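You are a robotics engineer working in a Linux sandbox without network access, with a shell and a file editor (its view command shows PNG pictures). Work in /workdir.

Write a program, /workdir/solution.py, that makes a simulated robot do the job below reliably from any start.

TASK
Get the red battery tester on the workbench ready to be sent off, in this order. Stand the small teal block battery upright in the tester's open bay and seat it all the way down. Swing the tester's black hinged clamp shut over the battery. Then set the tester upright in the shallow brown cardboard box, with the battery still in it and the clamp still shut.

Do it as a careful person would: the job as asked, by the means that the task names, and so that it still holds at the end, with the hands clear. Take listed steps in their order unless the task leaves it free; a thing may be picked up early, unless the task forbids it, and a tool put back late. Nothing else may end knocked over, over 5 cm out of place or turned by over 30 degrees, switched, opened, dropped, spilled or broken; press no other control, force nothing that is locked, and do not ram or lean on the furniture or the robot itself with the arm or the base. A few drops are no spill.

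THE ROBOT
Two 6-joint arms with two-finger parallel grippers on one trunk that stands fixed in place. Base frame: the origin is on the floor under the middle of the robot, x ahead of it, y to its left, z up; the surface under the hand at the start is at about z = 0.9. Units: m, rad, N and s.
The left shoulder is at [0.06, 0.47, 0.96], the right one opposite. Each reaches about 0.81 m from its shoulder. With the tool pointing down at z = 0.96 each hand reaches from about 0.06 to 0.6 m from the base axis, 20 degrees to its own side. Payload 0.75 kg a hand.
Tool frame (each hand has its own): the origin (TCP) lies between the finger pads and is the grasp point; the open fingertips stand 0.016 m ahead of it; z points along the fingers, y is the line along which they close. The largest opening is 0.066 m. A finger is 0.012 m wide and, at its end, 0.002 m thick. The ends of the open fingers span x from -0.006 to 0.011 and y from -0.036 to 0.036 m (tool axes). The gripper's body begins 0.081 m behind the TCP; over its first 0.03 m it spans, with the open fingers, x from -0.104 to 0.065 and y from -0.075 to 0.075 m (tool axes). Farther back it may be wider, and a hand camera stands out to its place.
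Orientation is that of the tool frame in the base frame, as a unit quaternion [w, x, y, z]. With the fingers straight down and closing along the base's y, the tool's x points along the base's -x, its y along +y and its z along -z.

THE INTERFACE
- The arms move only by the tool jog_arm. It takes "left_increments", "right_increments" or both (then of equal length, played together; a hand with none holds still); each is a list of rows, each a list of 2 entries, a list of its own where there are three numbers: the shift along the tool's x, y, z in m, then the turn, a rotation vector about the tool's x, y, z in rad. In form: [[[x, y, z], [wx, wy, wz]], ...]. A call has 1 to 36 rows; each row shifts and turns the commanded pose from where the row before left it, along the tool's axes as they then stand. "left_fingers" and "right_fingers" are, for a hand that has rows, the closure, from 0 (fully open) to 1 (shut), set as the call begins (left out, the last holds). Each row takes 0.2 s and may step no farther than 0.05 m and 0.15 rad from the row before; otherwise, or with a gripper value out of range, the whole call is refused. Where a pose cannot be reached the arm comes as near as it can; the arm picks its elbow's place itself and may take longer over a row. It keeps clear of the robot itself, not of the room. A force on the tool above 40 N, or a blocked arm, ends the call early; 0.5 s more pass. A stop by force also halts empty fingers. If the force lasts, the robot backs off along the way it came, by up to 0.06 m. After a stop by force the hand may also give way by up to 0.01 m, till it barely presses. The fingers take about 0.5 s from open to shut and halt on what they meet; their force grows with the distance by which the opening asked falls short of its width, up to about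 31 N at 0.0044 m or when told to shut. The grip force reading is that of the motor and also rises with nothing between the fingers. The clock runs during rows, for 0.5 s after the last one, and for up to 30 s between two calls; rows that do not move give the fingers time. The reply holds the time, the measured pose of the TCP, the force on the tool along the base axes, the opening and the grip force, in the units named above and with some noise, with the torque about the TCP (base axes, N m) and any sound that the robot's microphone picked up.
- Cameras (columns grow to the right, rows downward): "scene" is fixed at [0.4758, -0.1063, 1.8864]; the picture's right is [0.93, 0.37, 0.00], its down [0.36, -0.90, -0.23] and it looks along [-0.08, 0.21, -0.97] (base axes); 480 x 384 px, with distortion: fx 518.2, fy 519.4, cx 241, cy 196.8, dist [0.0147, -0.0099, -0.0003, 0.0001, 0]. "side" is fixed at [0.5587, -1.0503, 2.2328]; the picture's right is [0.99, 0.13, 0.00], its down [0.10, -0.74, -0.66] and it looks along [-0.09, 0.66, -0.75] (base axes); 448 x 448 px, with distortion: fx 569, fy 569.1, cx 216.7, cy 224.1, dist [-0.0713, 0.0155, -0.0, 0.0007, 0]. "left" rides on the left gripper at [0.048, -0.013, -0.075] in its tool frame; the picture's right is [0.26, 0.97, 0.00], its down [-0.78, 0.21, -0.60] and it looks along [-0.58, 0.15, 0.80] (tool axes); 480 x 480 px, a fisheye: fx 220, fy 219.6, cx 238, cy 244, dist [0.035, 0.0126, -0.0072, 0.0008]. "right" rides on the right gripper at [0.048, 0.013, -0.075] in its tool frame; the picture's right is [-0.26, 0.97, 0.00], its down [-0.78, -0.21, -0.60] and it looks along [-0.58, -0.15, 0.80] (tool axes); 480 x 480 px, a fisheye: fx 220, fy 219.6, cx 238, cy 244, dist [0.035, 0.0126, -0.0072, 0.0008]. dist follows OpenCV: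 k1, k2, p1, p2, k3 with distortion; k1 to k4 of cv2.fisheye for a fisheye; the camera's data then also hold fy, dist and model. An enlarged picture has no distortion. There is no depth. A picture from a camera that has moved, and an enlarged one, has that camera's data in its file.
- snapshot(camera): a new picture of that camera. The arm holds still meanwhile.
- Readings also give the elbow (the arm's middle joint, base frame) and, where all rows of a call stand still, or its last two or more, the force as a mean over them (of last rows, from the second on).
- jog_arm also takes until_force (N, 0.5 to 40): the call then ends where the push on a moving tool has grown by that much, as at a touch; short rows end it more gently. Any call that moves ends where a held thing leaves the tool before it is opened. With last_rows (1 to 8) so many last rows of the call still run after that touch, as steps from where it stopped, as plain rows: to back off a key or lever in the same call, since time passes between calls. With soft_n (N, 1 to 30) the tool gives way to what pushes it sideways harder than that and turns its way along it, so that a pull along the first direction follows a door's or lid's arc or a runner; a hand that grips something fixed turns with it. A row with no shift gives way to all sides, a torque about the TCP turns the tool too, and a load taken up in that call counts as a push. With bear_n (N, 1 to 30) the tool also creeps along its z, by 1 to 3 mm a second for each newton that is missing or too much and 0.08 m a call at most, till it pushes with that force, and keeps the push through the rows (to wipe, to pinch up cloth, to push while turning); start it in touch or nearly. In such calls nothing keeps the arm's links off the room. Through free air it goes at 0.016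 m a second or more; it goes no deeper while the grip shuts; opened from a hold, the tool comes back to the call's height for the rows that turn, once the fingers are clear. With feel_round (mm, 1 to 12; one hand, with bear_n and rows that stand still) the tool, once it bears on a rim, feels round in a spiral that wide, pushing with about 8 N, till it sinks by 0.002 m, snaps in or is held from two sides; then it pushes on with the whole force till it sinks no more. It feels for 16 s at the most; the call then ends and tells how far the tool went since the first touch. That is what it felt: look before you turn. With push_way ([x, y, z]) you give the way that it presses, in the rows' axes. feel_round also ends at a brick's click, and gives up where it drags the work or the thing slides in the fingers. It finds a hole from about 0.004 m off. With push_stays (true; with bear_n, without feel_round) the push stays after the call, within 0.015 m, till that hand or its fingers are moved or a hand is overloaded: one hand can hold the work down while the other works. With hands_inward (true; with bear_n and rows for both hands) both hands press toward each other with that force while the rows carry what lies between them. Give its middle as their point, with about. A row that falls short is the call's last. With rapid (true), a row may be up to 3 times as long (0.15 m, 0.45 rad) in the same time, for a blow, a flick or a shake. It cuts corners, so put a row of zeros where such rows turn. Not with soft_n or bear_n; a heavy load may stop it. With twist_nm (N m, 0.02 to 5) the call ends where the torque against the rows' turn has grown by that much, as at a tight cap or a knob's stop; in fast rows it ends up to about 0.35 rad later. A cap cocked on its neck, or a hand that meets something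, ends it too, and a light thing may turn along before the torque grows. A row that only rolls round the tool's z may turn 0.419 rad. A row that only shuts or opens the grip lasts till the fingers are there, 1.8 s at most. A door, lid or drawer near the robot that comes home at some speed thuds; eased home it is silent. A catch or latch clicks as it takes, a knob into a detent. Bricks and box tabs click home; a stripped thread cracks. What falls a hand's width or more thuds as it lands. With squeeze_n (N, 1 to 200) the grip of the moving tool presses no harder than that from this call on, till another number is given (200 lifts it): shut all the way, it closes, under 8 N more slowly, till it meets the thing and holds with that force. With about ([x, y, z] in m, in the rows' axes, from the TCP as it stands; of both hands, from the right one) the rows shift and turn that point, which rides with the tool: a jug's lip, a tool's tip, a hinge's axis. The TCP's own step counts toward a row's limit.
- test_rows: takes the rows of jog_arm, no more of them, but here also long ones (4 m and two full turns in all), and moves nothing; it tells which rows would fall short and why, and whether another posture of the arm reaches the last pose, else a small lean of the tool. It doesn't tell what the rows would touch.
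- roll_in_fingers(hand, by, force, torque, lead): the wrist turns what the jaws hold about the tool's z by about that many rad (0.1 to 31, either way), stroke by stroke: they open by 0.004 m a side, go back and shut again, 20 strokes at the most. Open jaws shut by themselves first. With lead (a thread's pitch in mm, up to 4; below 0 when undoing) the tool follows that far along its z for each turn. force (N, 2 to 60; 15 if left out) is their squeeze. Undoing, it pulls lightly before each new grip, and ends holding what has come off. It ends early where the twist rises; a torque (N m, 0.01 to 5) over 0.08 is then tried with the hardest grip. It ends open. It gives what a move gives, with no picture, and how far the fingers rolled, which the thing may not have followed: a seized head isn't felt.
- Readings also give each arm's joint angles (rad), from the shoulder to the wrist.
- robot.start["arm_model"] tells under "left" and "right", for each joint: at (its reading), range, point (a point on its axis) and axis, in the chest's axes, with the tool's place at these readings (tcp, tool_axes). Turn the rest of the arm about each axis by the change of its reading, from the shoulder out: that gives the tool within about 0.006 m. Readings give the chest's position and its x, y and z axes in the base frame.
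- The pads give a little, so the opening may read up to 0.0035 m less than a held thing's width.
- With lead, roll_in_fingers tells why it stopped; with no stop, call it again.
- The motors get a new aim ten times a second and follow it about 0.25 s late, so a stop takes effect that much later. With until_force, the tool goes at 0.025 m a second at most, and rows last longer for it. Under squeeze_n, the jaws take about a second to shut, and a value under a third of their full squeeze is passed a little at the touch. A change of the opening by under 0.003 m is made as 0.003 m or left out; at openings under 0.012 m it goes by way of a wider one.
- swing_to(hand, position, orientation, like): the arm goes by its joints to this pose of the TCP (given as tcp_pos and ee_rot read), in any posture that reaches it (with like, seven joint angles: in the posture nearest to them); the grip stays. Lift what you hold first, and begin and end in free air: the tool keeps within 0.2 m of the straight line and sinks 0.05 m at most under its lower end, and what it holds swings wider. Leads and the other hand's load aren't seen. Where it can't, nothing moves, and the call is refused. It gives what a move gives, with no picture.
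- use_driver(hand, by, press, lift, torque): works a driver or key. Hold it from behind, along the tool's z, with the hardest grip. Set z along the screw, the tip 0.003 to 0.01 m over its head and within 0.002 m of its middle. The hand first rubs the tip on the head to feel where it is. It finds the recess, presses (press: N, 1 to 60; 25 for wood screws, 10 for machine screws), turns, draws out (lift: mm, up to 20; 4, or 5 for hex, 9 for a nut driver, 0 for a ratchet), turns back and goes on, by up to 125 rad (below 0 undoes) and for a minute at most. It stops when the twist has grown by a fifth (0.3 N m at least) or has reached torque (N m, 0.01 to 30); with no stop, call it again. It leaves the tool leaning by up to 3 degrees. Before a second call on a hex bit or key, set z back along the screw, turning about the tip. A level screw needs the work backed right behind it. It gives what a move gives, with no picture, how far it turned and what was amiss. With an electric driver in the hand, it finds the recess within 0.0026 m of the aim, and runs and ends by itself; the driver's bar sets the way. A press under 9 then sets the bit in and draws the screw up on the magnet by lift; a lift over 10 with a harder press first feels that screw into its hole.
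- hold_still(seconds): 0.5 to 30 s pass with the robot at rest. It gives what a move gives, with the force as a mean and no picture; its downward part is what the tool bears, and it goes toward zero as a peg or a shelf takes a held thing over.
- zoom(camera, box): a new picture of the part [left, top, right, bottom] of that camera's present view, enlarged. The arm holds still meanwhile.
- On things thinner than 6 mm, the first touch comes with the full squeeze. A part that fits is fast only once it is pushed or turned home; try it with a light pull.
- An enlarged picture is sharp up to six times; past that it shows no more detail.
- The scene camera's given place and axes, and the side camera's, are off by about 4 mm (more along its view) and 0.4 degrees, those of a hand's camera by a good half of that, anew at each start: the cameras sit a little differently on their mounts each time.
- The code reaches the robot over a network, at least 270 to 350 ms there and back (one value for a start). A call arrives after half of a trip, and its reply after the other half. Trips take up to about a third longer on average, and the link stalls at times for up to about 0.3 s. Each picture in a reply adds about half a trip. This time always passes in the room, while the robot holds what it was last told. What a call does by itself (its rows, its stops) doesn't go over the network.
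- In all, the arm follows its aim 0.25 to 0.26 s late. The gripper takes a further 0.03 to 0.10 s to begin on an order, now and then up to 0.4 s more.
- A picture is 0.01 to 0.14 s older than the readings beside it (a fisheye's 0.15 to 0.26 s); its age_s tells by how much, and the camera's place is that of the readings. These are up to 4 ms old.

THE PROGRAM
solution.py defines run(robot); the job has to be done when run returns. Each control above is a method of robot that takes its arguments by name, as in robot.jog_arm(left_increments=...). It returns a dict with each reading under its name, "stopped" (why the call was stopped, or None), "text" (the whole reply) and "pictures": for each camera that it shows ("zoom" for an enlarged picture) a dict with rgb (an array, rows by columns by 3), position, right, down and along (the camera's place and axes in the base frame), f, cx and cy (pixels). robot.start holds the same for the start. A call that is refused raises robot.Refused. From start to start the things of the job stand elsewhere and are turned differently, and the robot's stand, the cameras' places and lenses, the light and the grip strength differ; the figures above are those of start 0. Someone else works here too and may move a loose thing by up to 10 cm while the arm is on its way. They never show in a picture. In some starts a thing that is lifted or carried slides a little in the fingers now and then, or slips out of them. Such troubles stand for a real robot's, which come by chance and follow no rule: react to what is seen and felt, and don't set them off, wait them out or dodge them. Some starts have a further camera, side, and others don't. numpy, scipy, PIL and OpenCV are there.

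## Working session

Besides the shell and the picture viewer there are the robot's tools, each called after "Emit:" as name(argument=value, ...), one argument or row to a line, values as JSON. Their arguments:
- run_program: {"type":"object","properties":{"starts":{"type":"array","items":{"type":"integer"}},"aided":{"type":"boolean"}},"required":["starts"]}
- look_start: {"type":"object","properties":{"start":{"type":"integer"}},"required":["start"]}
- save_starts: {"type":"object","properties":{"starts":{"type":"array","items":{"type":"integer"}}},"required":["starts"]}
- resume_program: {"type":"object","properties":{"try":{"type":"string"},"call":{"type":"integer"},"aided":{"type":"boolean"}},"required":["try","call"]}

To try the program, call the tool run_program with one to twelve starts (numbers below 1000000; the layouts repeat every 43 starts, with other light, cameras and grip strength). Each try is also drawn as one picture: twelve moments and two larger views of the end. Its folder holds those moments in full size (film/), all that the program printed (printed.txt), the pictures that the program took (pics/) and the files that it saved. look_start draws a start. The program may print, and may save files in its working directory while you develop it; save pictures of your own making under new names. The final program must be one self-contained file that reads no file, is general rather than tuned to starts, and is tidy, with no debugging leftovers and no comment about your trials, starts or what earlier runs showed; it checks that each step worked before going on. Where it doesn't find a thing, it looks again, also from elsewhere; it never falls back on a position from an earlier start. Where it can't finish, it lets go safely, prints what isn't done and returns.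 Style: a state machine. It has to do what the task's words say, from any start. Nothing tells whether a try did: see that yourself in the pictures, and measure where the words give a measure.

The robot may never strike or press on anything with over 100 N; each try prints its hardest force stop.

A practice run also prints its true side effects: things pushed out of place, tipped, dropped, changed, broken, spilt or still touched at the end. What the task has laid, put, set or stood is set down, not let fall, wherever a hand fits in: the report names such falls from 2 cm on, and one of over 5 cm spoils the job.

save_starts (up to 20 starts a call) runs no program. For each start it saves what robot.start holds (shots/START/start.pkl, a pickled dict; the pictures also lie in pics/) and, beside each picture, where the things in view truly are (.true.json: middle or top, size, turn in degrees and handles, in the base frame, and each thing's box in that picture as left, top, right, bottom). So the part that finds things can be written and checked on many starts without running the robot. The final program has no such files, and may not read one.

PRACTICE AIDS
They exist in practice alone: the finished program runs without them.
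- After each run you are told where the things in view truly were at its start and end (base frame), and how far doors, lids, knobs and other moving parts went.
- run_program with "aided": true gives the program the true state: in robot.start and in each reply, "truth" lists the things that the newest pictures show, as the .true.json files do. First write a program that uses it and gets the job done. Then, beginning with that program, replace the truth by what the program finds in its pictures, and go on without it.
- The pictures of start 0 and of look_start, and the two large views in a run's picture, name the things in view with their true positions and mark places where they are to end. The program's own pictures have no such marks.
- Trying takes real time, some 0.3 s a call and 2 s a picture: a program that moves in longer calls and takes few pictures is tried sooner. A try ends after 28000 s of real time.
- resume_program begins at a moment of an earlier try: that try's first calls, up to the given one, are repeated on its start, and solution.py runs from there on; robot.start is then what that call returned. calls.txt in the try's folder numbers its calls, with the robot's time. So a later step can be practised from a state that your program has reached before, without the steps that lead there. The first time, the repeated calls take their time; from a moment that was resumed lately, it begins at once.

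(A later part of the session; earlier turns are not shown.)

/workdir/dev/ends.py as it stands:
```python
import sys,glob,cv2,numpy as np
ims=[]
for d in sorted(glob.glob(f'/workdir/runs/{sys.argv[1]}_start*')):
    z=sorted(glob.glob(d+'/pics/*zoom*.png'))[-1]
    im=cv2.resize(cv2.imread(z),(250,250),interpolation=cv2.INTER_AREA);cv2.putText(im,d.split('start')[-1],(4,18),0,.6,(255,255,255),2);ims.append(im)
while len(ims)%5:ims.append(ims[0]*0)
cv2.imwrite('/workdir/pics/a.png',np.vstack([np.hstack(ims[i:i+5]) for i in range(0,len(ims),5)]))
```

Emit:
run_program(
  starts=[4015,4016,4017,4018,4019,4020,4021,4022,4023,4024,4025,4026],
)

```text
start 4015: the program ran to its end; ended at 216 s after 120 calls; force stops 0; side effects: none; picture: runs/050_start4015/film.png
truly, at the start (base frame, m): block battery middle [0.612, 0.244, 0.924], turned -68.0 degrees; battery tester bay top [0.459, 0.192, 0.93], turned -35.0 degrees; battery tester contact clamp middle [0.426, 0.215, 1.016], turned to 115.0 degrees (shut 0.0, open 115.0); battery tester middle [0.46, 0.15, 0.939], turned 55.0 degrees; ornament box top [0.5, -0.1, 0.904], turned -180.0 degrees; empty can middle [0.4, -0.5, 0.961], turned -90.0 degrees; pool water tester read button middle [0.537, 0.4, 0.943], slid to -0.0 (shut 0.0, open 0.004); battery tester test button middle [0.498, 0.165, 0.938], slid to -0.0 (shut 0.0, open 0.004); pool water tester light cap middle [0.637, 0.4, 0.973], turned to -0.0 degrees (shut 0.0, open 110.0); pool water tester middle [0.6, 0.4, 0.922], turned -90.0 degrees; test vial middle [0.68, 0.28, 0.931], turned -180.0 degrees; battery drawer middle [0.497, 0.3, 0.742], slid to 0.0 (shut 0.0, open 0.4)
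truly, at the end (base frame, m): block battery middle [0.426, -0.077, 0.958], turned 52.0 degrees; battery tester bay top [0.427, -0.078, 0.934], turned -38.0 degrees; battery tester contact clamp middle [0.431, -0.081, 0.988], turned to 1.2 degrees (shut 0.0, open 115.0); battery tester middle [0.425, -0.12, 0.943], turned 52.0 degrees; ornament box top [0.5, -0.1, 0.904], turned -180.0 degrees; empty can middle [0.4, -0.5, 0.961], turned -90.0 degrees; pool water tester read button middle [0.537, 0.4, 0.943], slid to -0.0 (shut 0.0, open 0.004); battery tester test button middle [0.464, -0.107, 0.942], slid to -0.0 (shut 0.0, open 0.004); pool water tester light cap middle [0.637, 0.4, 0.973], turned to -0.0 degrees (shut 0.0, open 110.0); ornament box middle [0.5, -0.1, 0.93], turned -180.0 degrees; pool water tester middle [0.6, 0.4, 0.922], turned -90.0 degrees
truly, parts that move: battery tester contact clamp turns from 0 (shut) to 115 (open) degrees: 115 at the start, 1.2 to 115 on the way, 1.2 at the end; pool water tester read button slides from 0 (shut) to 4 (open) mm: -0 at the start, -0 to -0 on the way, -0 at the end; battery tester test button slides from 0 (shut) to 4 (open) mm: -0 at the start, -0 to -0 on the way, -0 at the end; pool water tester light cap turns from 0 (shut) to 110 (open) degrees: -0 at the start, -0 to -0 on the way, -0 at the end; battery drawer slides from 0 (shut) to 400 (open) mm: 0 at the start, 0 to 0 on the way, 0 at the end; pool test drawer slides from 0 (shut) to 400 (open) mm: 0 at the start, 0 to 0 on the way, 0 at the end; date label printer power switch turns from 0 (shut) to 36 (open) degrees: -0 at the start, -0 to -0 on the way, -0 at the end; date label printer print button slides from 0 (shut) to 4 (open) mm: -0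 at the start, -0 to -0 on the way, -0 at the end
Done.

start 4016: the program ran to its end; ended at 203 s after 115 calls; force stops 0; side effects: none; picture: runs/050_start4016/film.png
truly, at the start (base frame, m): block battery middle [0.425, 0.356, 0.924], turned -111.0 degrees; battery tester bay top [0.419, 0.103, 0.93], turned 153.0 degrees; battery tester contact clamp middle [0.454, 0.085, 1.016], turned to 115.0 degrees (shut 0.0, open 115.0); battery tester middle [0.412, 0.145, 0.939], turned -117.0 degrees; ornament box top [0.5, -0.1, 0.904], turned -180.0 degrees; empty can middle [0.4, -0.5, 0.961], turned -90.0 degrees; battery tester test button middle [0.377, 0.125, 0.938], slid to -0.0 (shut 0.0, open 0.004); pool water tester read button middle [0.537, 0.4, 0.943], slid to -0.0 (shut 0.0, open 0.004); ornament box middle [0.5, -0.1, 0.93], turned -180.0 degrees; pool water tester middle [0.6, 0.4, 0.922], turned -90.0 degrees; pool water tester light cap middle [0.637, 0.4, 0.973], turned to -0.0 degrees (shut 0.0, open 110.0); test vial middle [0.68, 0.28, 0.931], turned -180.0 degrees
truly, at the end (base frame, m): block battery middle [0.436, -0.076, 0.958], turned 49.0 degrees; battery tester bay top [0.437, -0.078, 0.934], turned -41.0 degrees; battery tester contact clamp middle [0.44, -0.081, 0.988], turned to 1.2 degrees (shut 0.0, open 115.0); battery tester middle [0.433, -0.12, 0.943], turned 49.0 degrees; ornament box top [0.5, -0.1, 0.904], turned -180.0 degrees; empty can middle [0.4, -0.5, 0.961], turned -90.0 degrees; pool water tester read button middle [0.537, 0.4, 0.943], slid to -0.0 (shut 0.0, open 0.004); battery tester test button middle [0.472, -0.109, 0.942], slid to -0.0 (shut 0.0, open 0.004); ornament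 box middle [0.5, -0.1, 0.93], turned -180.0 degrees; pool water tester light cap middle [0.637, 0.4, 0.973], turned to -0.0 degrees (shut 0.0, open 110.0)
truly, parts that move: battery tester contact clamp turns from 0 (shut) to 115 (open) degrees: 115 at the start, 1.2 to 115 on the way, 1.2 at the end; battery tester test button slides from 0 (shut) to 4 (open) mm: -0 at the start, -0 to -0 on the way, -0 at the end; pool water tester read button slides from 0 (shut) to 4 (open) mm: -0 at the start, -0 to -0 on the way, -0 at the end; pool water tester light cap turns from 0 (shut) to 110 (open) degrees: -0 at the start, -0 to -0 on the way, -0 at the end; battery drawer slides from 0 (shut) to 400 (open) mm: 0 at the start, 0 to 0 on the way, 0 at the end; pool test drawer slides from 0 (shut) to 400 (open) mm: 0 at the start, 0 to 0 on the way, 0 at the end; date label printer power switch turns from 0 (shut) to 36 (open) degrees: -0 at the start, -0 to -0 on the way, -0 at the end; date label printer print button slides from 0 (shut) to 4 (open) mm: -0 at the start, -0 to -0 on the way, -0 at the end
Done.

start 4017: the program ran to its end; ended at 225 s after 119 calls; force stops 0; side effects: none; picture: runs/050_start4017/film.png
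truly, at the start (base frame, m): block battery middle [0.435, 0.287, 0.924], turned 93.0 degrees; battery tester bay top [0.568, 0.146, 0.93], turned 176.0 degrees; battery tester contact clamp middle [0.608, 0.144, 1.016], turned to 115.0 degrees (shut 0.0, open 115.0); battery tester middle [0.545, 0.182, 0.939], turned -94.0 degrees; ornament box top [0.5, -0.1, 0.904], turned 180.0 degrees; ornament box middle [0.5, -0.1, 0.93], turned 180.0 degrees; battery tester test button middle [0.521, 0.149, 0.938], slid to -0.0 (shut 0.0, open 0.004); pool water tester read button middle [0.537, 0.4, 0.943], slid to -0.0 (shut 0.0, open 0.004); pool water tester middle [0.6, 0.4, 0.922], turned -90.0 degrees; pool water tester light cap middle [0.637, 0.4, 0.973], turned to -0.0 degrees (shut 0.0, open 110.0)
truly, at the end (base frame, m): block battery middle [0.43, -0.074, 0.958], turned 52.0 degrees; battery tester bay top [0.43, -0.075, 0.934], turned -39.0 degrees; battery tester contact clamp middle [0.434, -0.078, 0.988], turned to 1.1 degrees (shut 0.0, open 115.0); battery tester middle [0.428, -0.117, 0.943], turned 51.0 degrees; ornament box top [0.5, -0.1, 0.904], turned 180.0 degrees; empty can middle [0.4, -0.5, 0.961], turned -90.0 degrees; pool water tester read button middle [0.537, 0.4, 0.943], slid to -0.0 (shut 0.0, open 0.004); battery tester test button middle [0.466, -0.105, 0.942], slid to -0.0 (shut 0.0, open 0.004); pool water tester light cap middle [0.637, 0.4, 0.973], turned to -0.0 degrees (shut 0.0, open 110.0); pool water tester middle [0.6, 0.4, 0.922], turned -90.0 degrees; ornament box middle [0.5, -0.1, 0.93], turned 180.0 degrees
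truly, parts that move: battery tester contact clamp turns from 0 (shut) to 115 (open) degrees: 115 at the start, 1.1 to 115 on the way, 1.1 at the end; battery tester test button slides from 0 (shut) to 4 (open) mm: -0 at the start, -0 to -0 on the way, -0 at the end; pool water tester read button slides from 0 (shut) to 4 (open) mm: -0 at the start, -0 to -0 on the way, -0 at the end; pool water tester light cap turns from 0 (shut) to 110 (open) degrees: -0 at the start, -0 to -0 on the way, -0 at the end; battery drawer slides from 0 (shut) to 400 (open) mm: 0 at the start, 0 to 0 on the way, 0 at the end; pool test drawer slides from 0 (shut) to 400 (open) mm: 0 at the start, 0 to 0 on the way, 0 at the end; bulb drawer slides from 0 (shut) to 400 (open) mm: 0 at the start, 0 to 0 on the way, 0 at the end; date label printer power switch turns from 0 (shut) to 36 (open) degrees: -0 at the start, -0 to -0 on the way, -0 at the end
Done.

start 4018: the program ran to its end; ended at 248 s after 132 calls; force stops 0; side effects: none; picture: runs/050_start4018/film.png
truly, at the start (base frame, m): block battery middle [0.385, 0.337, 0.924], turned 133.0 degrees; battery tester bay top [0.643, 0.294, 0.93], turned -71.0 degrees; battery tester contact clamp middle [0.63, 0.332, 1.016], turned to 115.0 degrees (shut 0.0, open 115.0); battery tester middle [0.619, 0.259, 0.939], turned 19.0 degrees; ornament box top [0.487, 0.004, 0.904], turned -177.0 degrees; empty can middle [0.4, -0.4, 0.961], turned -90.0 degrees; pool water tester read button middle [0.537, 0.5, 0.943], slid to -0.0 (shut 0.0, open 0.004); ornament box middle [0.487, 0.004, 0.93], turned -177.0 degrees; battery tester test button middle [0.658, 0.249, 0.938], slid to -0.0 (shut 0.0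, open 0.004)
truly, at the end (base frame, m): block battery middle [0.581, 0.036, 0.958], turned 54.0 degrees; battery tester bay top [0.582, 0.034, 0.934], turned -36.0 degrees; battery tester contact clamp middle [0.586, 0.031, 0.988], turned to 1.2 degrees (shut 0.0, open 115.0); battery tester middle [0.583, -0.008, 0.943], turned 54.0 degrees; ornament box top [0.487, 0.004, 0.904], turned -177.0 degrees; empty can middle [0.4, -0.4, 0.961], turned -90.0 degrees; ornament box middle [0.487, 0.004, 0.93], turned -177.0 degrees; battery tester test button middle [0.62, 0.006, 0.942], slid to -0.0 (shut 0.0, open 0.004)
truly, parts that move: battery tester contact clamp turns from 0 (shut) to 115 (open) degrees: 115 at the start, 1.2 to 115 on the way, 1.2 at the end; pool water tester read button slides from 0 (shut) to 4 (open) mm: -0 at the start, -0 to -0 on the way, -0 at the end; battery tester test button slides from 0 (shut) to 4 (open) mm: -0 at the start, -0 to -0 on the way, -0 at the end; pool water tester light cap turns from 0 (shut) to 110 (open) degrees: -0 at the start, -0 to -0 on the way, -0 at the end; battery drawer slides from 0 (shut) to 400 (open) mm: 0 at the start, 0 to 0 on the way, 0 at the end; pool test drawer slides from 0 (shut) to 400 (open) mm: 0 at the start, 0 to 0 on the way, 0 at the end; bulb drawer slides from 0 (shut) to 400 (open) mm: 0 at the start, 0 to 0 on the way, 0 at the end; date label printer power switch turns from 0 (shut) to 36 (open) degrees: -0 at the start, -0 to -0 on the way, -0 at the end
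Done.

start 4019: the program ran to its end; ended at 214 s after 114 calls; force stops 0; side effects: none; picture: runs/050_start4019/film.png
truly, at the start (base frame, m): block battery middle [0.481, 0.285, 0.924], turned -60.0 degrees; battery tester bay top [0.455, 0.096, 0.93], turned 43.0 degrees; battery tester contact clamp middle [0.425, 0.068, 1.016], turned to 115.0 degrees (shut 0.0, open 115.0); battery tester middle [0.496, 0.088, 0.939], turned 133.0 degrees; ornament box top [0.55, -0.15, 0.904], turned -180.0 degrees; empty can middle [0.45, -0.55, 0.961], turned -90.0 degrees; battery tester test button middle [0.489, 0.128, 0.938], slid to -0.0 (shut 0.0, open 0.004); pool water tester read button middle [0.587, 0.35, 0.943], slid to -0.0 (shut 0.0, open 0.004)
truly, at the end (base frame, m): block battery middle [0.435, -0.088, 0.958], turned 61.0 degrees; battery tester bay top [0.436, -0.088, 0.934], turned -30.0 degrees; battery tester contact clamp middle [0.44, -0.09, 0.988], turned to 1.1 degrees (shut 0.0, open 115.0); battery tester middle [0.44, -0.13, 0.943], turned 60.0 degrees; ornament box top [0.55, -0.15, 0.904], turned -180.0 degrees; empty can middle [0.45, -0.55, 0.961], turned -90.0 degrees; pool water tester read button middle [0.587, 0.35, 0.943], slid to -0.0 (shut 0.0, open 0.004); battery tester test button middle [0.476, -0.111, 0.942], slid to -0.0 (shut 0.0, open 0.004)
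truly, parts that move: battery tester contact clamp turns from 0 (shut) to 115 (open) degrees: 115 at the start, 1.1 to 115 on the way, 1.1 at the end; battery tester test button slides from 0 (shut) to 4 (open) mm: -0 at the start, -0 to -0 on the way, -0 at the end; pool water tester read button slides from 0 (shut) to 4 (open) mm: -0 at the start, -0 to -0 on the way, -0 at the end; pool water tester light cap turns from 0 (shut) to 110 (open) degrees: -0 at the start, -0 to -0 on the way, -0 at the end; battery drawer slides from 0 (shut) to 400 (open) mm: 0 at the start, 0 to 0 on the way, 0 at the end; pool test drawer slides from 0 (shut) to 400 (open) mm: 0 at the start, 0 to 0 on the way, 0 at the end; bulb drawer slides from 0 (shut) to 400 (open) mm: 0 at the start, 0 to 0 on the way, 0 at the end; date label printer power switch turns from 0 (shut) to 36 (open) degrees: -0 at the start, -0 to -0 on the way, -0 at the end
Done.

start 4020: the program ran to its end; ended at 200 s after 110 calls; force stops 0; side effects: none; picture: runs/050_start4020/film.png
truly, at the start (base frame, m): block battery middle [0.576, 0.254, 0.924], turned -59.0 degrees; battery tester bay top [0.426, 0.145, 0.93], turned 63.0 degrees; battery tester contact clamp middle [0.408, 0.109, 1.016], turned to 115.0 degrees (shut 0.0, open 115.0); battery tester middle [0.468, 0.152, 0.939], turned 153.0 degrees; ornament box top [0.5, -0.1, 0.904], turned 180.0 degrees; battery tester test button middle [0.448, 0.187, 0.938], slid to -0.0 (shut 0.0, open 0.004); ornament box middle [0.5, -0.1, 0.93], turned 180.0 degrees; pool water tester read button middle [0.537, 0.4, 0.943], slid to -0.0 (shut 0.0, open 0.004); pool water tester middle [0.6, 0.4, 0.922], turned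 -90.0 degrees; pool water tester light cap middle [0.637, 0.4, 0.973], turned to -0.0 degrees (shut 0.0, open 110.0)
truly, at the end (base frame, m): block battery middle [0.407, -0.102, 0.958], turned 48.0 degrees; battery tester bay top [0.409, -0.102, 0.934], turned -42.0 degrees; battery tester contact clamp middle [0.412, -0.105, 0.988], turned to 1.2 degrees (shut 0.0, open 115.0); battery tester middle [0.405, -0.144, 0.943], turned 48.0 degrees; ornament box top [0.5, -0.1, 0.904], turned 180.0 degrees; empty can middle [0.4, -0.5, 0.961], turned -90.0 degrees; pool water tester read button middle [0.537, 0.4, 0.943], slid to -0.0 (shut 0.0, open 0.004); battery tester test button middle [0.444, -0.133, 0.942], slid to -0.0 (shut 0.0, open 0.004); ornament box middle [0.5, -0.1, 0.93], turned 180.0 degrees
truly, parts that move: battery tester contact clamp turns from 0 (shut) to 115 (open) degrees: 115 at the start, 1.2 to 115 on the way, 1.2 at the end; battery tester test button slides from 0 (shut) to 4 (open) mm: -0 at the start, -0 to -0 on the way, -0 at the end; pool water tester read button slides from 0 (shut) to 4 (open) mm: -0 at the start, -0 to -0 on the way, -0 at the end; pool water tester light cap turns from 0 (shut) to 110 (open) degrees: -0 at the start, -0 to -0 on the way, -0 at the end; battery drawer slides from 0 (shut) to 400 (open) mm: 0 at the start, 0 to 0 on the way, 0 at the end; pool test drawer slides from 0 (shut) to 400 (open) mm: 0 at the start, 0 to 0 on the way, 0 at the end; date label printer power switch turns from 0 (shut) to 36 (open) degrees: -0 at the start, -0 to -0 on the way, -0 at the end; date label printer print button slides from 0 (shut) to 4 (open) mm: -0 at the start, -0 to -0 on the way, -0 at the end
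Done.

start 4021: the program ran to its end; ended at 237 s after 133 calls; force stops 0; side effects: none; picture: runs/050_start4021/film.png
truly, at the start (base frame, m): block battery middle [0.559, 0.248, 0.924], turned 18.0 degrees; battery tester bay top [0.463, 0.132, 0.93], turned -163.0 degrees; battery tester contact clamp middle [0.501, 0.143, 1.016], turned to 115.0 degrees (shut 0.0, open 115.0); battery tester middle [0.429, 0.157, 0.939], turned -73.0 degrees; ornament box top [0.5, -0.1, 0.904], turned 180.0 degrees; battery tester test button middle [0.418, 0.118, 0.938], slid to -0.0 (shut 0.0, open 0.004); ornament box middle [0.5, -0.1, 0.93], turned 180.0 degrees; pool water tester read button middle [0.537, 0.4, 0.943], slid to -0.0 (shut 0.0, open 0.004); pool water tester middle [0.6, 0.4, 0.922], turned -90.0 degrees; pool water tester light cap middle [0.637, 0.4, 0.973], turned to -0.0 degrees (shut 0.0, open 110.0); test vial middle [0.68, 0.28, 0.931], turned 180.0 degrees; battery drawer middle [0.497, 0.3, 0.742], slid to 0.0 (shut 0.0, open 0.4)
truly, at the end (base frame, m): block battery middle [0.432, -0.074, 0.958], turned 49.0 degrees; battery tester bay top [0.434, -0.075, 0.934], turned -40.0 degrees; battery tester contact clamp middle [0.438, -0.078, 0.988], turned to 1.2 degrees (shut 0.0, open 115.0); battery tester middle [0.431, -0.117, 0.943], turned 50.0 degrees; ornament box top [0.5, -0.1, 0.904], turned 180.0 degrees; empty can middle [0.4, -0.5, 0.961], turned -90.0 degrees; pool water tester read button middle [0.537, 0.4, 0.943], slid to -0.0 (shut 0.0, open 0.004); battery tester test button middle [0.469, -0.106, 0.942], slid to -0.0 (shut 0.0, open 0.004); ornament box middle [0.5, -0.1, 0.93], turned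 180.0 degrees; pool water tester light cap middle [0.637, 0.4, 0.973], turned to -0.0 degrees (shut 0.0, open 110.0); pool water tester middle [0.6, 0.4, 0.922], turned -90.0 degrees
truly, parts that move: battery tester contact clamp turns from 0 (shut) to 115 (open) degrees: 115 at the start, 1.2 to 115 on the way, 1.2 at the end; battery tester test button slides from 0 (shut) to 4 (open) mm: -0 at the start, -0 to -0 on the way, -0 at the end; pool water tester read button slides from 0 (shut) to 4 (open) mm: -0 at the start, -0 to -0 on the way, -0 at the end; pool water tester light cap turns from 0 (shut) to 110 (open) degrees: -0 at the start, -0 to -0 on the way, -0 at the end; battery drawer slides from 0 (shut) to 400 (open) mm: 0 at the start, 0 to 0 on the way, 0 at the end; bulb drawer slides from 0 (shut) to 400 (open) mm: 0 at the start, 0 to 0 on the way, 0 at the end; pool test drawer slides from 0 (shut) to 400 (open) mm: 0 at the start, 0 to 0 on the way, 0 at the end; date label printer power switch turns from 0 (shut) to 36 (open) degrees: -0 at the start, -0 to -0 on the way, -0 at the end
Done.

start 4022: the program ran to its end; ended at 208 s after 111 calls; force stops 0; side effects: none; picture: runs/050_start4022/film.png
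truly, at the start (base frame, m): block battery middle [0.538, 0.268, 0.924], turned -5.0 degrees; battery tester bay top [0.355, 0.112, 0.93], turned 76.0 degrees; battery tester contact clamp middle [0.346, 0.073, 1.016], turned to 115.0 degrees (shut 0.0, open 115.0); battery tester middle [0.394, 0.128, 0.939], turned 166.0 degrees; ornament box top [0.5, -0.1, 0.904], turned -180.0 degrees; battery tester test button middle [0.366, 0.157, 0.938], slid to -0.0 (shut 0.0, open 0.004); empty can middle [0.4, -0.5, 0.961], turned -90.0 degrees; pool water tester read button middle [0.537, 0.4, 0.943], slid to -0.0 (shut 0.0, open 0.004); pool water tester middle [0.6, 0.4, 0.922], turned -90.0 degrees; ornament box middle [0.5, -0.1, 0.93], turned -180.0 degrees; pool water tester light cap middle [0.637, 0.4, 0.973], turned to -0.0 degrees (shut 0.0, open 110.0); test vial middle [0.68, 0.28, 0.931], turned -180.0 degrees
truly, at the end (base frame, m): block battery middle [0.435, -0.074, 0.958], turned 50.0 degrees; battery tester bay top [0.437, -0.074, 0.934], turned -40.0 degrees; battery tester contact clamp middle [0.441, -0.077, 0.988], turned to 1.2 degrees (shut 0.0, open 115.0); battery tester middle [0.434, -0.116, 0.943], turned 50.0 degrees; ornament box top [0.5, -0.1, 0.904], turned -180.0 degrees; empty can middle [0.4, -0.5, 0.961], turned -90.0 degrees; pool water tester read button middle [0.537, 0.4, 0.943], slid to -0.0 (shut 0.0, open 0.004); battery tester test button middle [0.473, -0.104, 0.942], slid to -0.0 (shut 0.0, open 0.004); pool water tester light cap middle [0.637, 0.4, 0.973], turned to -0.0 degrees (shut 0.0, open 110.0); pool water tester middle [0.6, 0.4, 0.922], turned -90.0 degrees; ornament box middle [0.5, -0.1, 0.93],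 turned -180.0 degrees
truly, parts that move: battery tester contact clamp turns from 0 (shut) to 115 (open) degrees: 115 at the start, 1.2 to 115 on the way, 1.2 at the end; battery tester test button slides from 0 (shut) to 4 (open) mm: -0 at the start, -0 to -0 on the way, -0 at the end; pool water tester read button slides from 0 (shut) to 4 (open) mm: -0 at the start, -0 to -0 on the way, -0 at the end; pool water tester light cap turns from 0 (shut) to 110 (open) degrees: -0 at the start, -0 to -0 on the way, -0 at the end; battery drawer slides from 0 (shut) to 400 (open) mm: 0 at the start, 0 to 0 on the way, 0 at the end; pool test drawer slides from 0 (shut) to 400 (open) mm: 0 at the start, 0 to 0 on the way, 0 at the end; date label printer power switch turns from 0 (shut) to 36 (open) degrees: -0 at the start, -0 to -0 on the way, -0 at the end; date label printer print button slides from 0 (shut) to 4 (open) mm: -0 at the start, -0 to -0 on the way, -0 at the end
Done.

start 4023: the program ran to its end; ended at 209 s after 120 calls; force stops 0; side effects: none; picture: runs/050_start4023/film.png
truly, at the start (base frame, m): block battery middle [0.447, 0.211, 0.924], turned 133.0 degrees; battery tester bay top [0.544, 0.238, 0.93], turned 5.0 degrees; battery tester contact clamp middle [0.504, 0.234, 1.016], turned to 115.0 degrees (shut 0.0, open 115.0); battery tester middle [0.572, 0.206, 0.939], turned 95.0 degrees; ornament box top [0.557, -0.089, 0.904], turned 178.0 degrees; empty can middle [0.4, -0.5, 0.961], turned -90.0 degrees; pool water tester read button middle [0.537, 0.4, 0.943], slid to -0.0 (shut 0.0, open 0.004); battery tester test button middle [0.591, 0.242, 0.938], slid to -0.0 (shut 0.0, open 0.004); pool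 water tester light cap middle [0.637, 0.4, 0.973], turned to -0.0 degrees (shut 0.0, open 110.0)
truly, at the end (base frame, m): block battery middle [0.486, -0.064, 0.958], turned 49.0 degrees; battery tester bay top [0.488, -0.064, 0.934], turned -42.0 degrees; battery tester contact clamp middle [0.491, -0.067, 0.988], turned to 1.1 degrees (shut 0.0, open 115.0); battery tester middle [0.484, -0.106, 0.943], turned 48.0 degrees; ornament box top [0.557, -0.089, 0.904], turned 178.0 degrees; empty can middle [0.4, -0.5, 0.961], turned -90.0 degrees; pool water tester read button middle [0.537, 0.4, 0.943], slid to -0.0 (shut 0.0, open 0.004); battery tester test button middle [0.523, -0.095, 0.942], slid to -0.0 (shut 0.0, open 0.004); pool water tester light cap middle [0.637, 0.4, 0.973], turned to -0.0 degrees (shut 0.0, open 110.0); pool water tester middle [0.6, 0.4, 0.922], turned -90.0 degrees
truly, parts that move: battery tester contact clamp turns from 0 (shut) to 115 (open) degrees: 115 at the start, 1.1 to 115 on the way, 1.1 at the end; pool water tester read button slides from 0 (shut) to 4 (open) mm: -0 at the start, -0 to -0 on the way, -0 at the end; battery tester test button slides from 0 (shut) to 4 (open) mm: -0 at the start, -0 to -0 on the way, -0 at the end; pool water tester light cap turns from 0 (shut) to 110 (open) degrees: -0 at the start, -0 to -0 on the way, -0 at the end; battery drawer slides from 0 (shut) to 400 (open) mm: 0 at the start, 0 to 0 on the way, 0 at the end; pool test drawer slides from 0 (shut) to 400 (open) mm: 0 at the start, 0 to 0 on the way, 0 at the end; date label printer power switch turns from 0 (shut) to 36 (open) degrees: -0 at the start, -0 to -0 on the way, -0 at the end; date label printer print button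 slides from 0 (shut) to 4 (open) mm: -0 at the start, -0 to -0 on the way, -0 at the end
Done.

start 4024: the program ran to its end; ended at 218 s after 127 calls; force stops 0; side effects: none; picture: runs/050_start4024/film.png
truly, at the start (base frame, m): block battery middle [0.397, 0.258, 0.924], turned 130.0 degrees; battery tester bay top [0.592, 0.178, 0.93], turned 58.0 degrees; battery tester contact clamp middle [0.57, 0.144, 1.016], turned to 115.0 degrees (shut 0.0, open 115.0); battery tester middle [0.634, 0.181, 0.939], turned 148.0 degrees; ornament box top [0.55, -0.05, 0.904], turned -180.0 degrees; empty can middle [0.45, -0.45, 0.961], turned -90.0 degrees; battery tester test button middle [0.617, 0.218, 0.938], slid to -0.0 (shut 0.0, open 0.004); ornament box middle [0.55, -0.05, 0.93], turned -180.0 degrees; pool water tester read button middle [0.587, 0.45, 0.943], slid to -0.0 (shut 0.0, open 0.004)
truly, at the end (base frame, m): block battery middle [0.484, -0.025, 0.958], turned 50.0 degrees; battery tester bay top [0.485, -0.025, 0.934], turned -40.0 degrees; battery tester contact clamp middle [0.489, -0.028, 0.988], turned to 1.2 degrees (shut 0.0, open 115.0); battery tester middle [0.483, -0.067, 0.943], turned 50.0 degrees; ornament box top [0.55, -0.05, 0.904], turned -180.0 degrees; empty can middle [0.45, -0.45, 0.961], turned -90.0 degrees; battery tester test button middle [0.521, -0.055, 0.942], slid to -0.0 (shut 0.0, open 0.004); ornament box middle [0.55, -0.05, 0.93], turned -180.0 degrees; pool water tester read button middle [0.587, 0.45, 0.943], slid to -0.0 (shut 0.0, open 0.004)
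truly, parts that move: battery tester contact clamp turns from 0 (shut) to 115 (open) degrees: 115 at the start, 1.2 to 115 on the way, 1.2 at the end; battery tester test button slides from 0 (shut) to 4 (open) mm: -0 at the start, -0 to -0 on the way, -0 at the end; pool water tester read button slides from 0 (shut) to 4 (open) mm: -0 at the start, -0 to -0 on the way, -0 at the end; pool water tester light cap turns from 0 (shut) to 110 (open) degrees: -0 at the start, -0 to -0 on the way, -0 at the end; battery drawer slides from 0 (shut) to 400 (open) mm: 0 at the start, 0 to 0 on the way, 0 at the end; pool test drawer slides from 0 (shut) to 400 (open) mm: 0 at the start, 0 to 0 on the way, 0 at the end; date label printer power switch turns from 0 (shut) to 36 (open) degrees: -0 at the start, -0 to -0 on the way, -0 at the end; date label printer print button slides from 0 (shut) to 4 (open) mm: -0 at the start, -0 to -0 on the way, -0 at the end
Done.

start 4025: the program ran to its end; ended at 163 s after 86 calls; force stops 0; side effects: none; picture: runs/050_start4025/film.png
truly, at the start (base frame, m): block battery middle [0.434, 0.245, 0.924], turned -59.0 degrees; battery tester bay top [0.42, 0.128, 0.93], turned 27.0 degrees; battery tester contact clamp middle [0.385, 0.109, 1.016], turned to 115.0 degrees (shut 0.0, open 115.0); battery tester middle [0.458, 0.109, 0.939], turned 117.0 degrees; ornament box top [0.55, -0.15, 0.904], turned -180.0 degrees; empty can middle [0.45, -0.55, 0.961], turned -90.0 degrees; battery tester test button middle [0.462, 0.149, 0.938], slid to -0.0 (shut 0.0, open 0.004); pool water tester read button middle [0.587, 0.35, 0.943], slid to -0.0 (shut 0.0, open 0.004)
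truly, at the end (base frame, m): block battery middle [0.433, -0.084, 0.958], turned 70.0 degrees; battery tester bay top [0.433, -0.084, 0.934], turned -20.0 degrees; battery tester contact clamp middle [0.438, -0.085, 0.988], turned to 1.1 degrees (shut 0.0, open 115.0); battery tester middle [0.445, -0.124, 0.943], turned 70.0 degrees; ornament box top [0.55, -0.15, 0.904], turned -180.0 degrees; empty can middle [0.45, -0.55, 0.961], turned -90.0 degrees; pool water tester read button middle [0.587, 0.35, 0.943], slid to -0.0 (shut 0.0, open 0.004); battery tester test button middle [0.477, -0.1, 0.942], slid to -0.0 (shut 0.0, open 0.004)
truly, parts that move: battery tester contact clamp turns from 0 (shut) to 115 (open) degrees: 115 at the start, 1.1 to 115 on the way, 1.1 at the end; battery tester test button slides from 0 (shut) to 4 (open) mm: -0 at the start, -0 to -0 on the way, -0 at the end; pool water tester read button slides from 0 (shut) to 4 (open) mm: -0 at the start, -0 to -0 on the way, -0 at the end; pool water tester light cap turns from 0 (shut) to 110 (open) degrees: -0 at the start, -0 to -0 on the way, -0 at the end; battery drawer slides from 0 (shut) to 400 (open) mm: 0 at the start, 0 to 0 on the way, 0 at the end; pool test drawer slides from 0 (shut) to 400 (open) mm: 0 at the start, 0 to 0 on the way, 0 at the end; date label printer power switch turns from 0 (shut) to 36 (open) degrees: -0 at the start, -0 to -0 on the way, -0 at the end
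Done.

start 4026: the program ran to its end; ended at 231 s after 131 calls; force stops 0; side effects: none; picture: runs/050_start4026/film.png
truly, at the start (base frame, m): block battery middle [0.518, 0.361, 0.924], turned -89.0 degrees; battery tester bay top [0.421, 0.197, 0.93], turned 85.0 degrees; battery tester contact clamp middle [0.418, 0.157, 1.016], turned to 115.0 degrees (shut 0.0, open 115.0); battery tester middle [0.457, 0.219, 0.939], turned 175.0 degrees; ornament box top [0.5, -0.05, 0.904], turned -180.0 degrees; empty can middle [0.4, -0.45, 0.961], turned -90.0 degrees; battery tester test button middle [0.425, 0.244, 0.938], slid to -0.0 (shut 0.0, open 0.004); pool water tester read button middle [0.537, 0.45, 0.943], slid to -0.0 (shut 0.0, open 0.004); ornament box middle [0.5, -0.05, 0.93], turned -180.0 degrees
truly, at the end (base frame, m): block battery middle [0.436, -0.074, 0.958], turned 1.0 degrees; battery tester bay top [0.436, -0.074, 0.934], turned -89.0 degrees; battery tester contact clamp middle [0.436, -0.079, 0.988], turned to 1.1 degrees (shut 0.0, open 115.0); battery tester middle [0.403, -0.1, 0.943], turned 1.0 degrees; ornament box top [0.5, -0.05, 0.904], turned -180.0 degrees; empty can middle [0.4, -0.45, 0.961], turned -90.0 degrees; pool water tester read button middle [0.537, 0.45, 0.943], slid to -0.0 (shut 0.0, open 0.004); ornament box middle [0.5, -0.05, 0.93], turned -180.0 degrees; battery tester test button middle [0.437, -0.121, 0.942], slid to -0.0 (shut 0.0, open 0.004)
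truly, parts that move: battery tester contact clamp turns from 0 (shut) to 115 (open) degrees: 115 at the start, 1.1 to 115 on the way, 1.1 at the end; battery tester test button slides from 0 (shut) to 4 (open) mm: -0 at the start, -0 to -0 on the way, -0 at the end; pool water tester read button slides from 0 (shut) to 4 (open) mm: -0 at the start, -0 to -0 on the way, -0 at the end; pool water tester light cap turns from 0 (shut) to 110 (open) degrees: -0 at the start, -0 to -0 on the way, -0 at the end; battery drawer slides from 0 (shut) to 400 (open) mm: 0 at the start, 0 to 0 on the way, 0 at the end; bulb drawer slides from 0 (shut) to 400 (open) mm: 0 at the start, 0 to 0 on the way, 0 at the end; pool test drawer slides from 0 (shut) to 400 (open) mm: 0 at the start, 0 to 0 on the way, 0 at the end; date label printer power switch turns from 0 (shut) to 36 (open) degrees: -0 at the start, -0 to -0 on the way, -0 at the end
Done.
```

```bash
cd /workdir; python3 dev/ends.py 050; cat runs/050_*/printed.txt | sort | uniq -c
```

```text
     12 Done.
```

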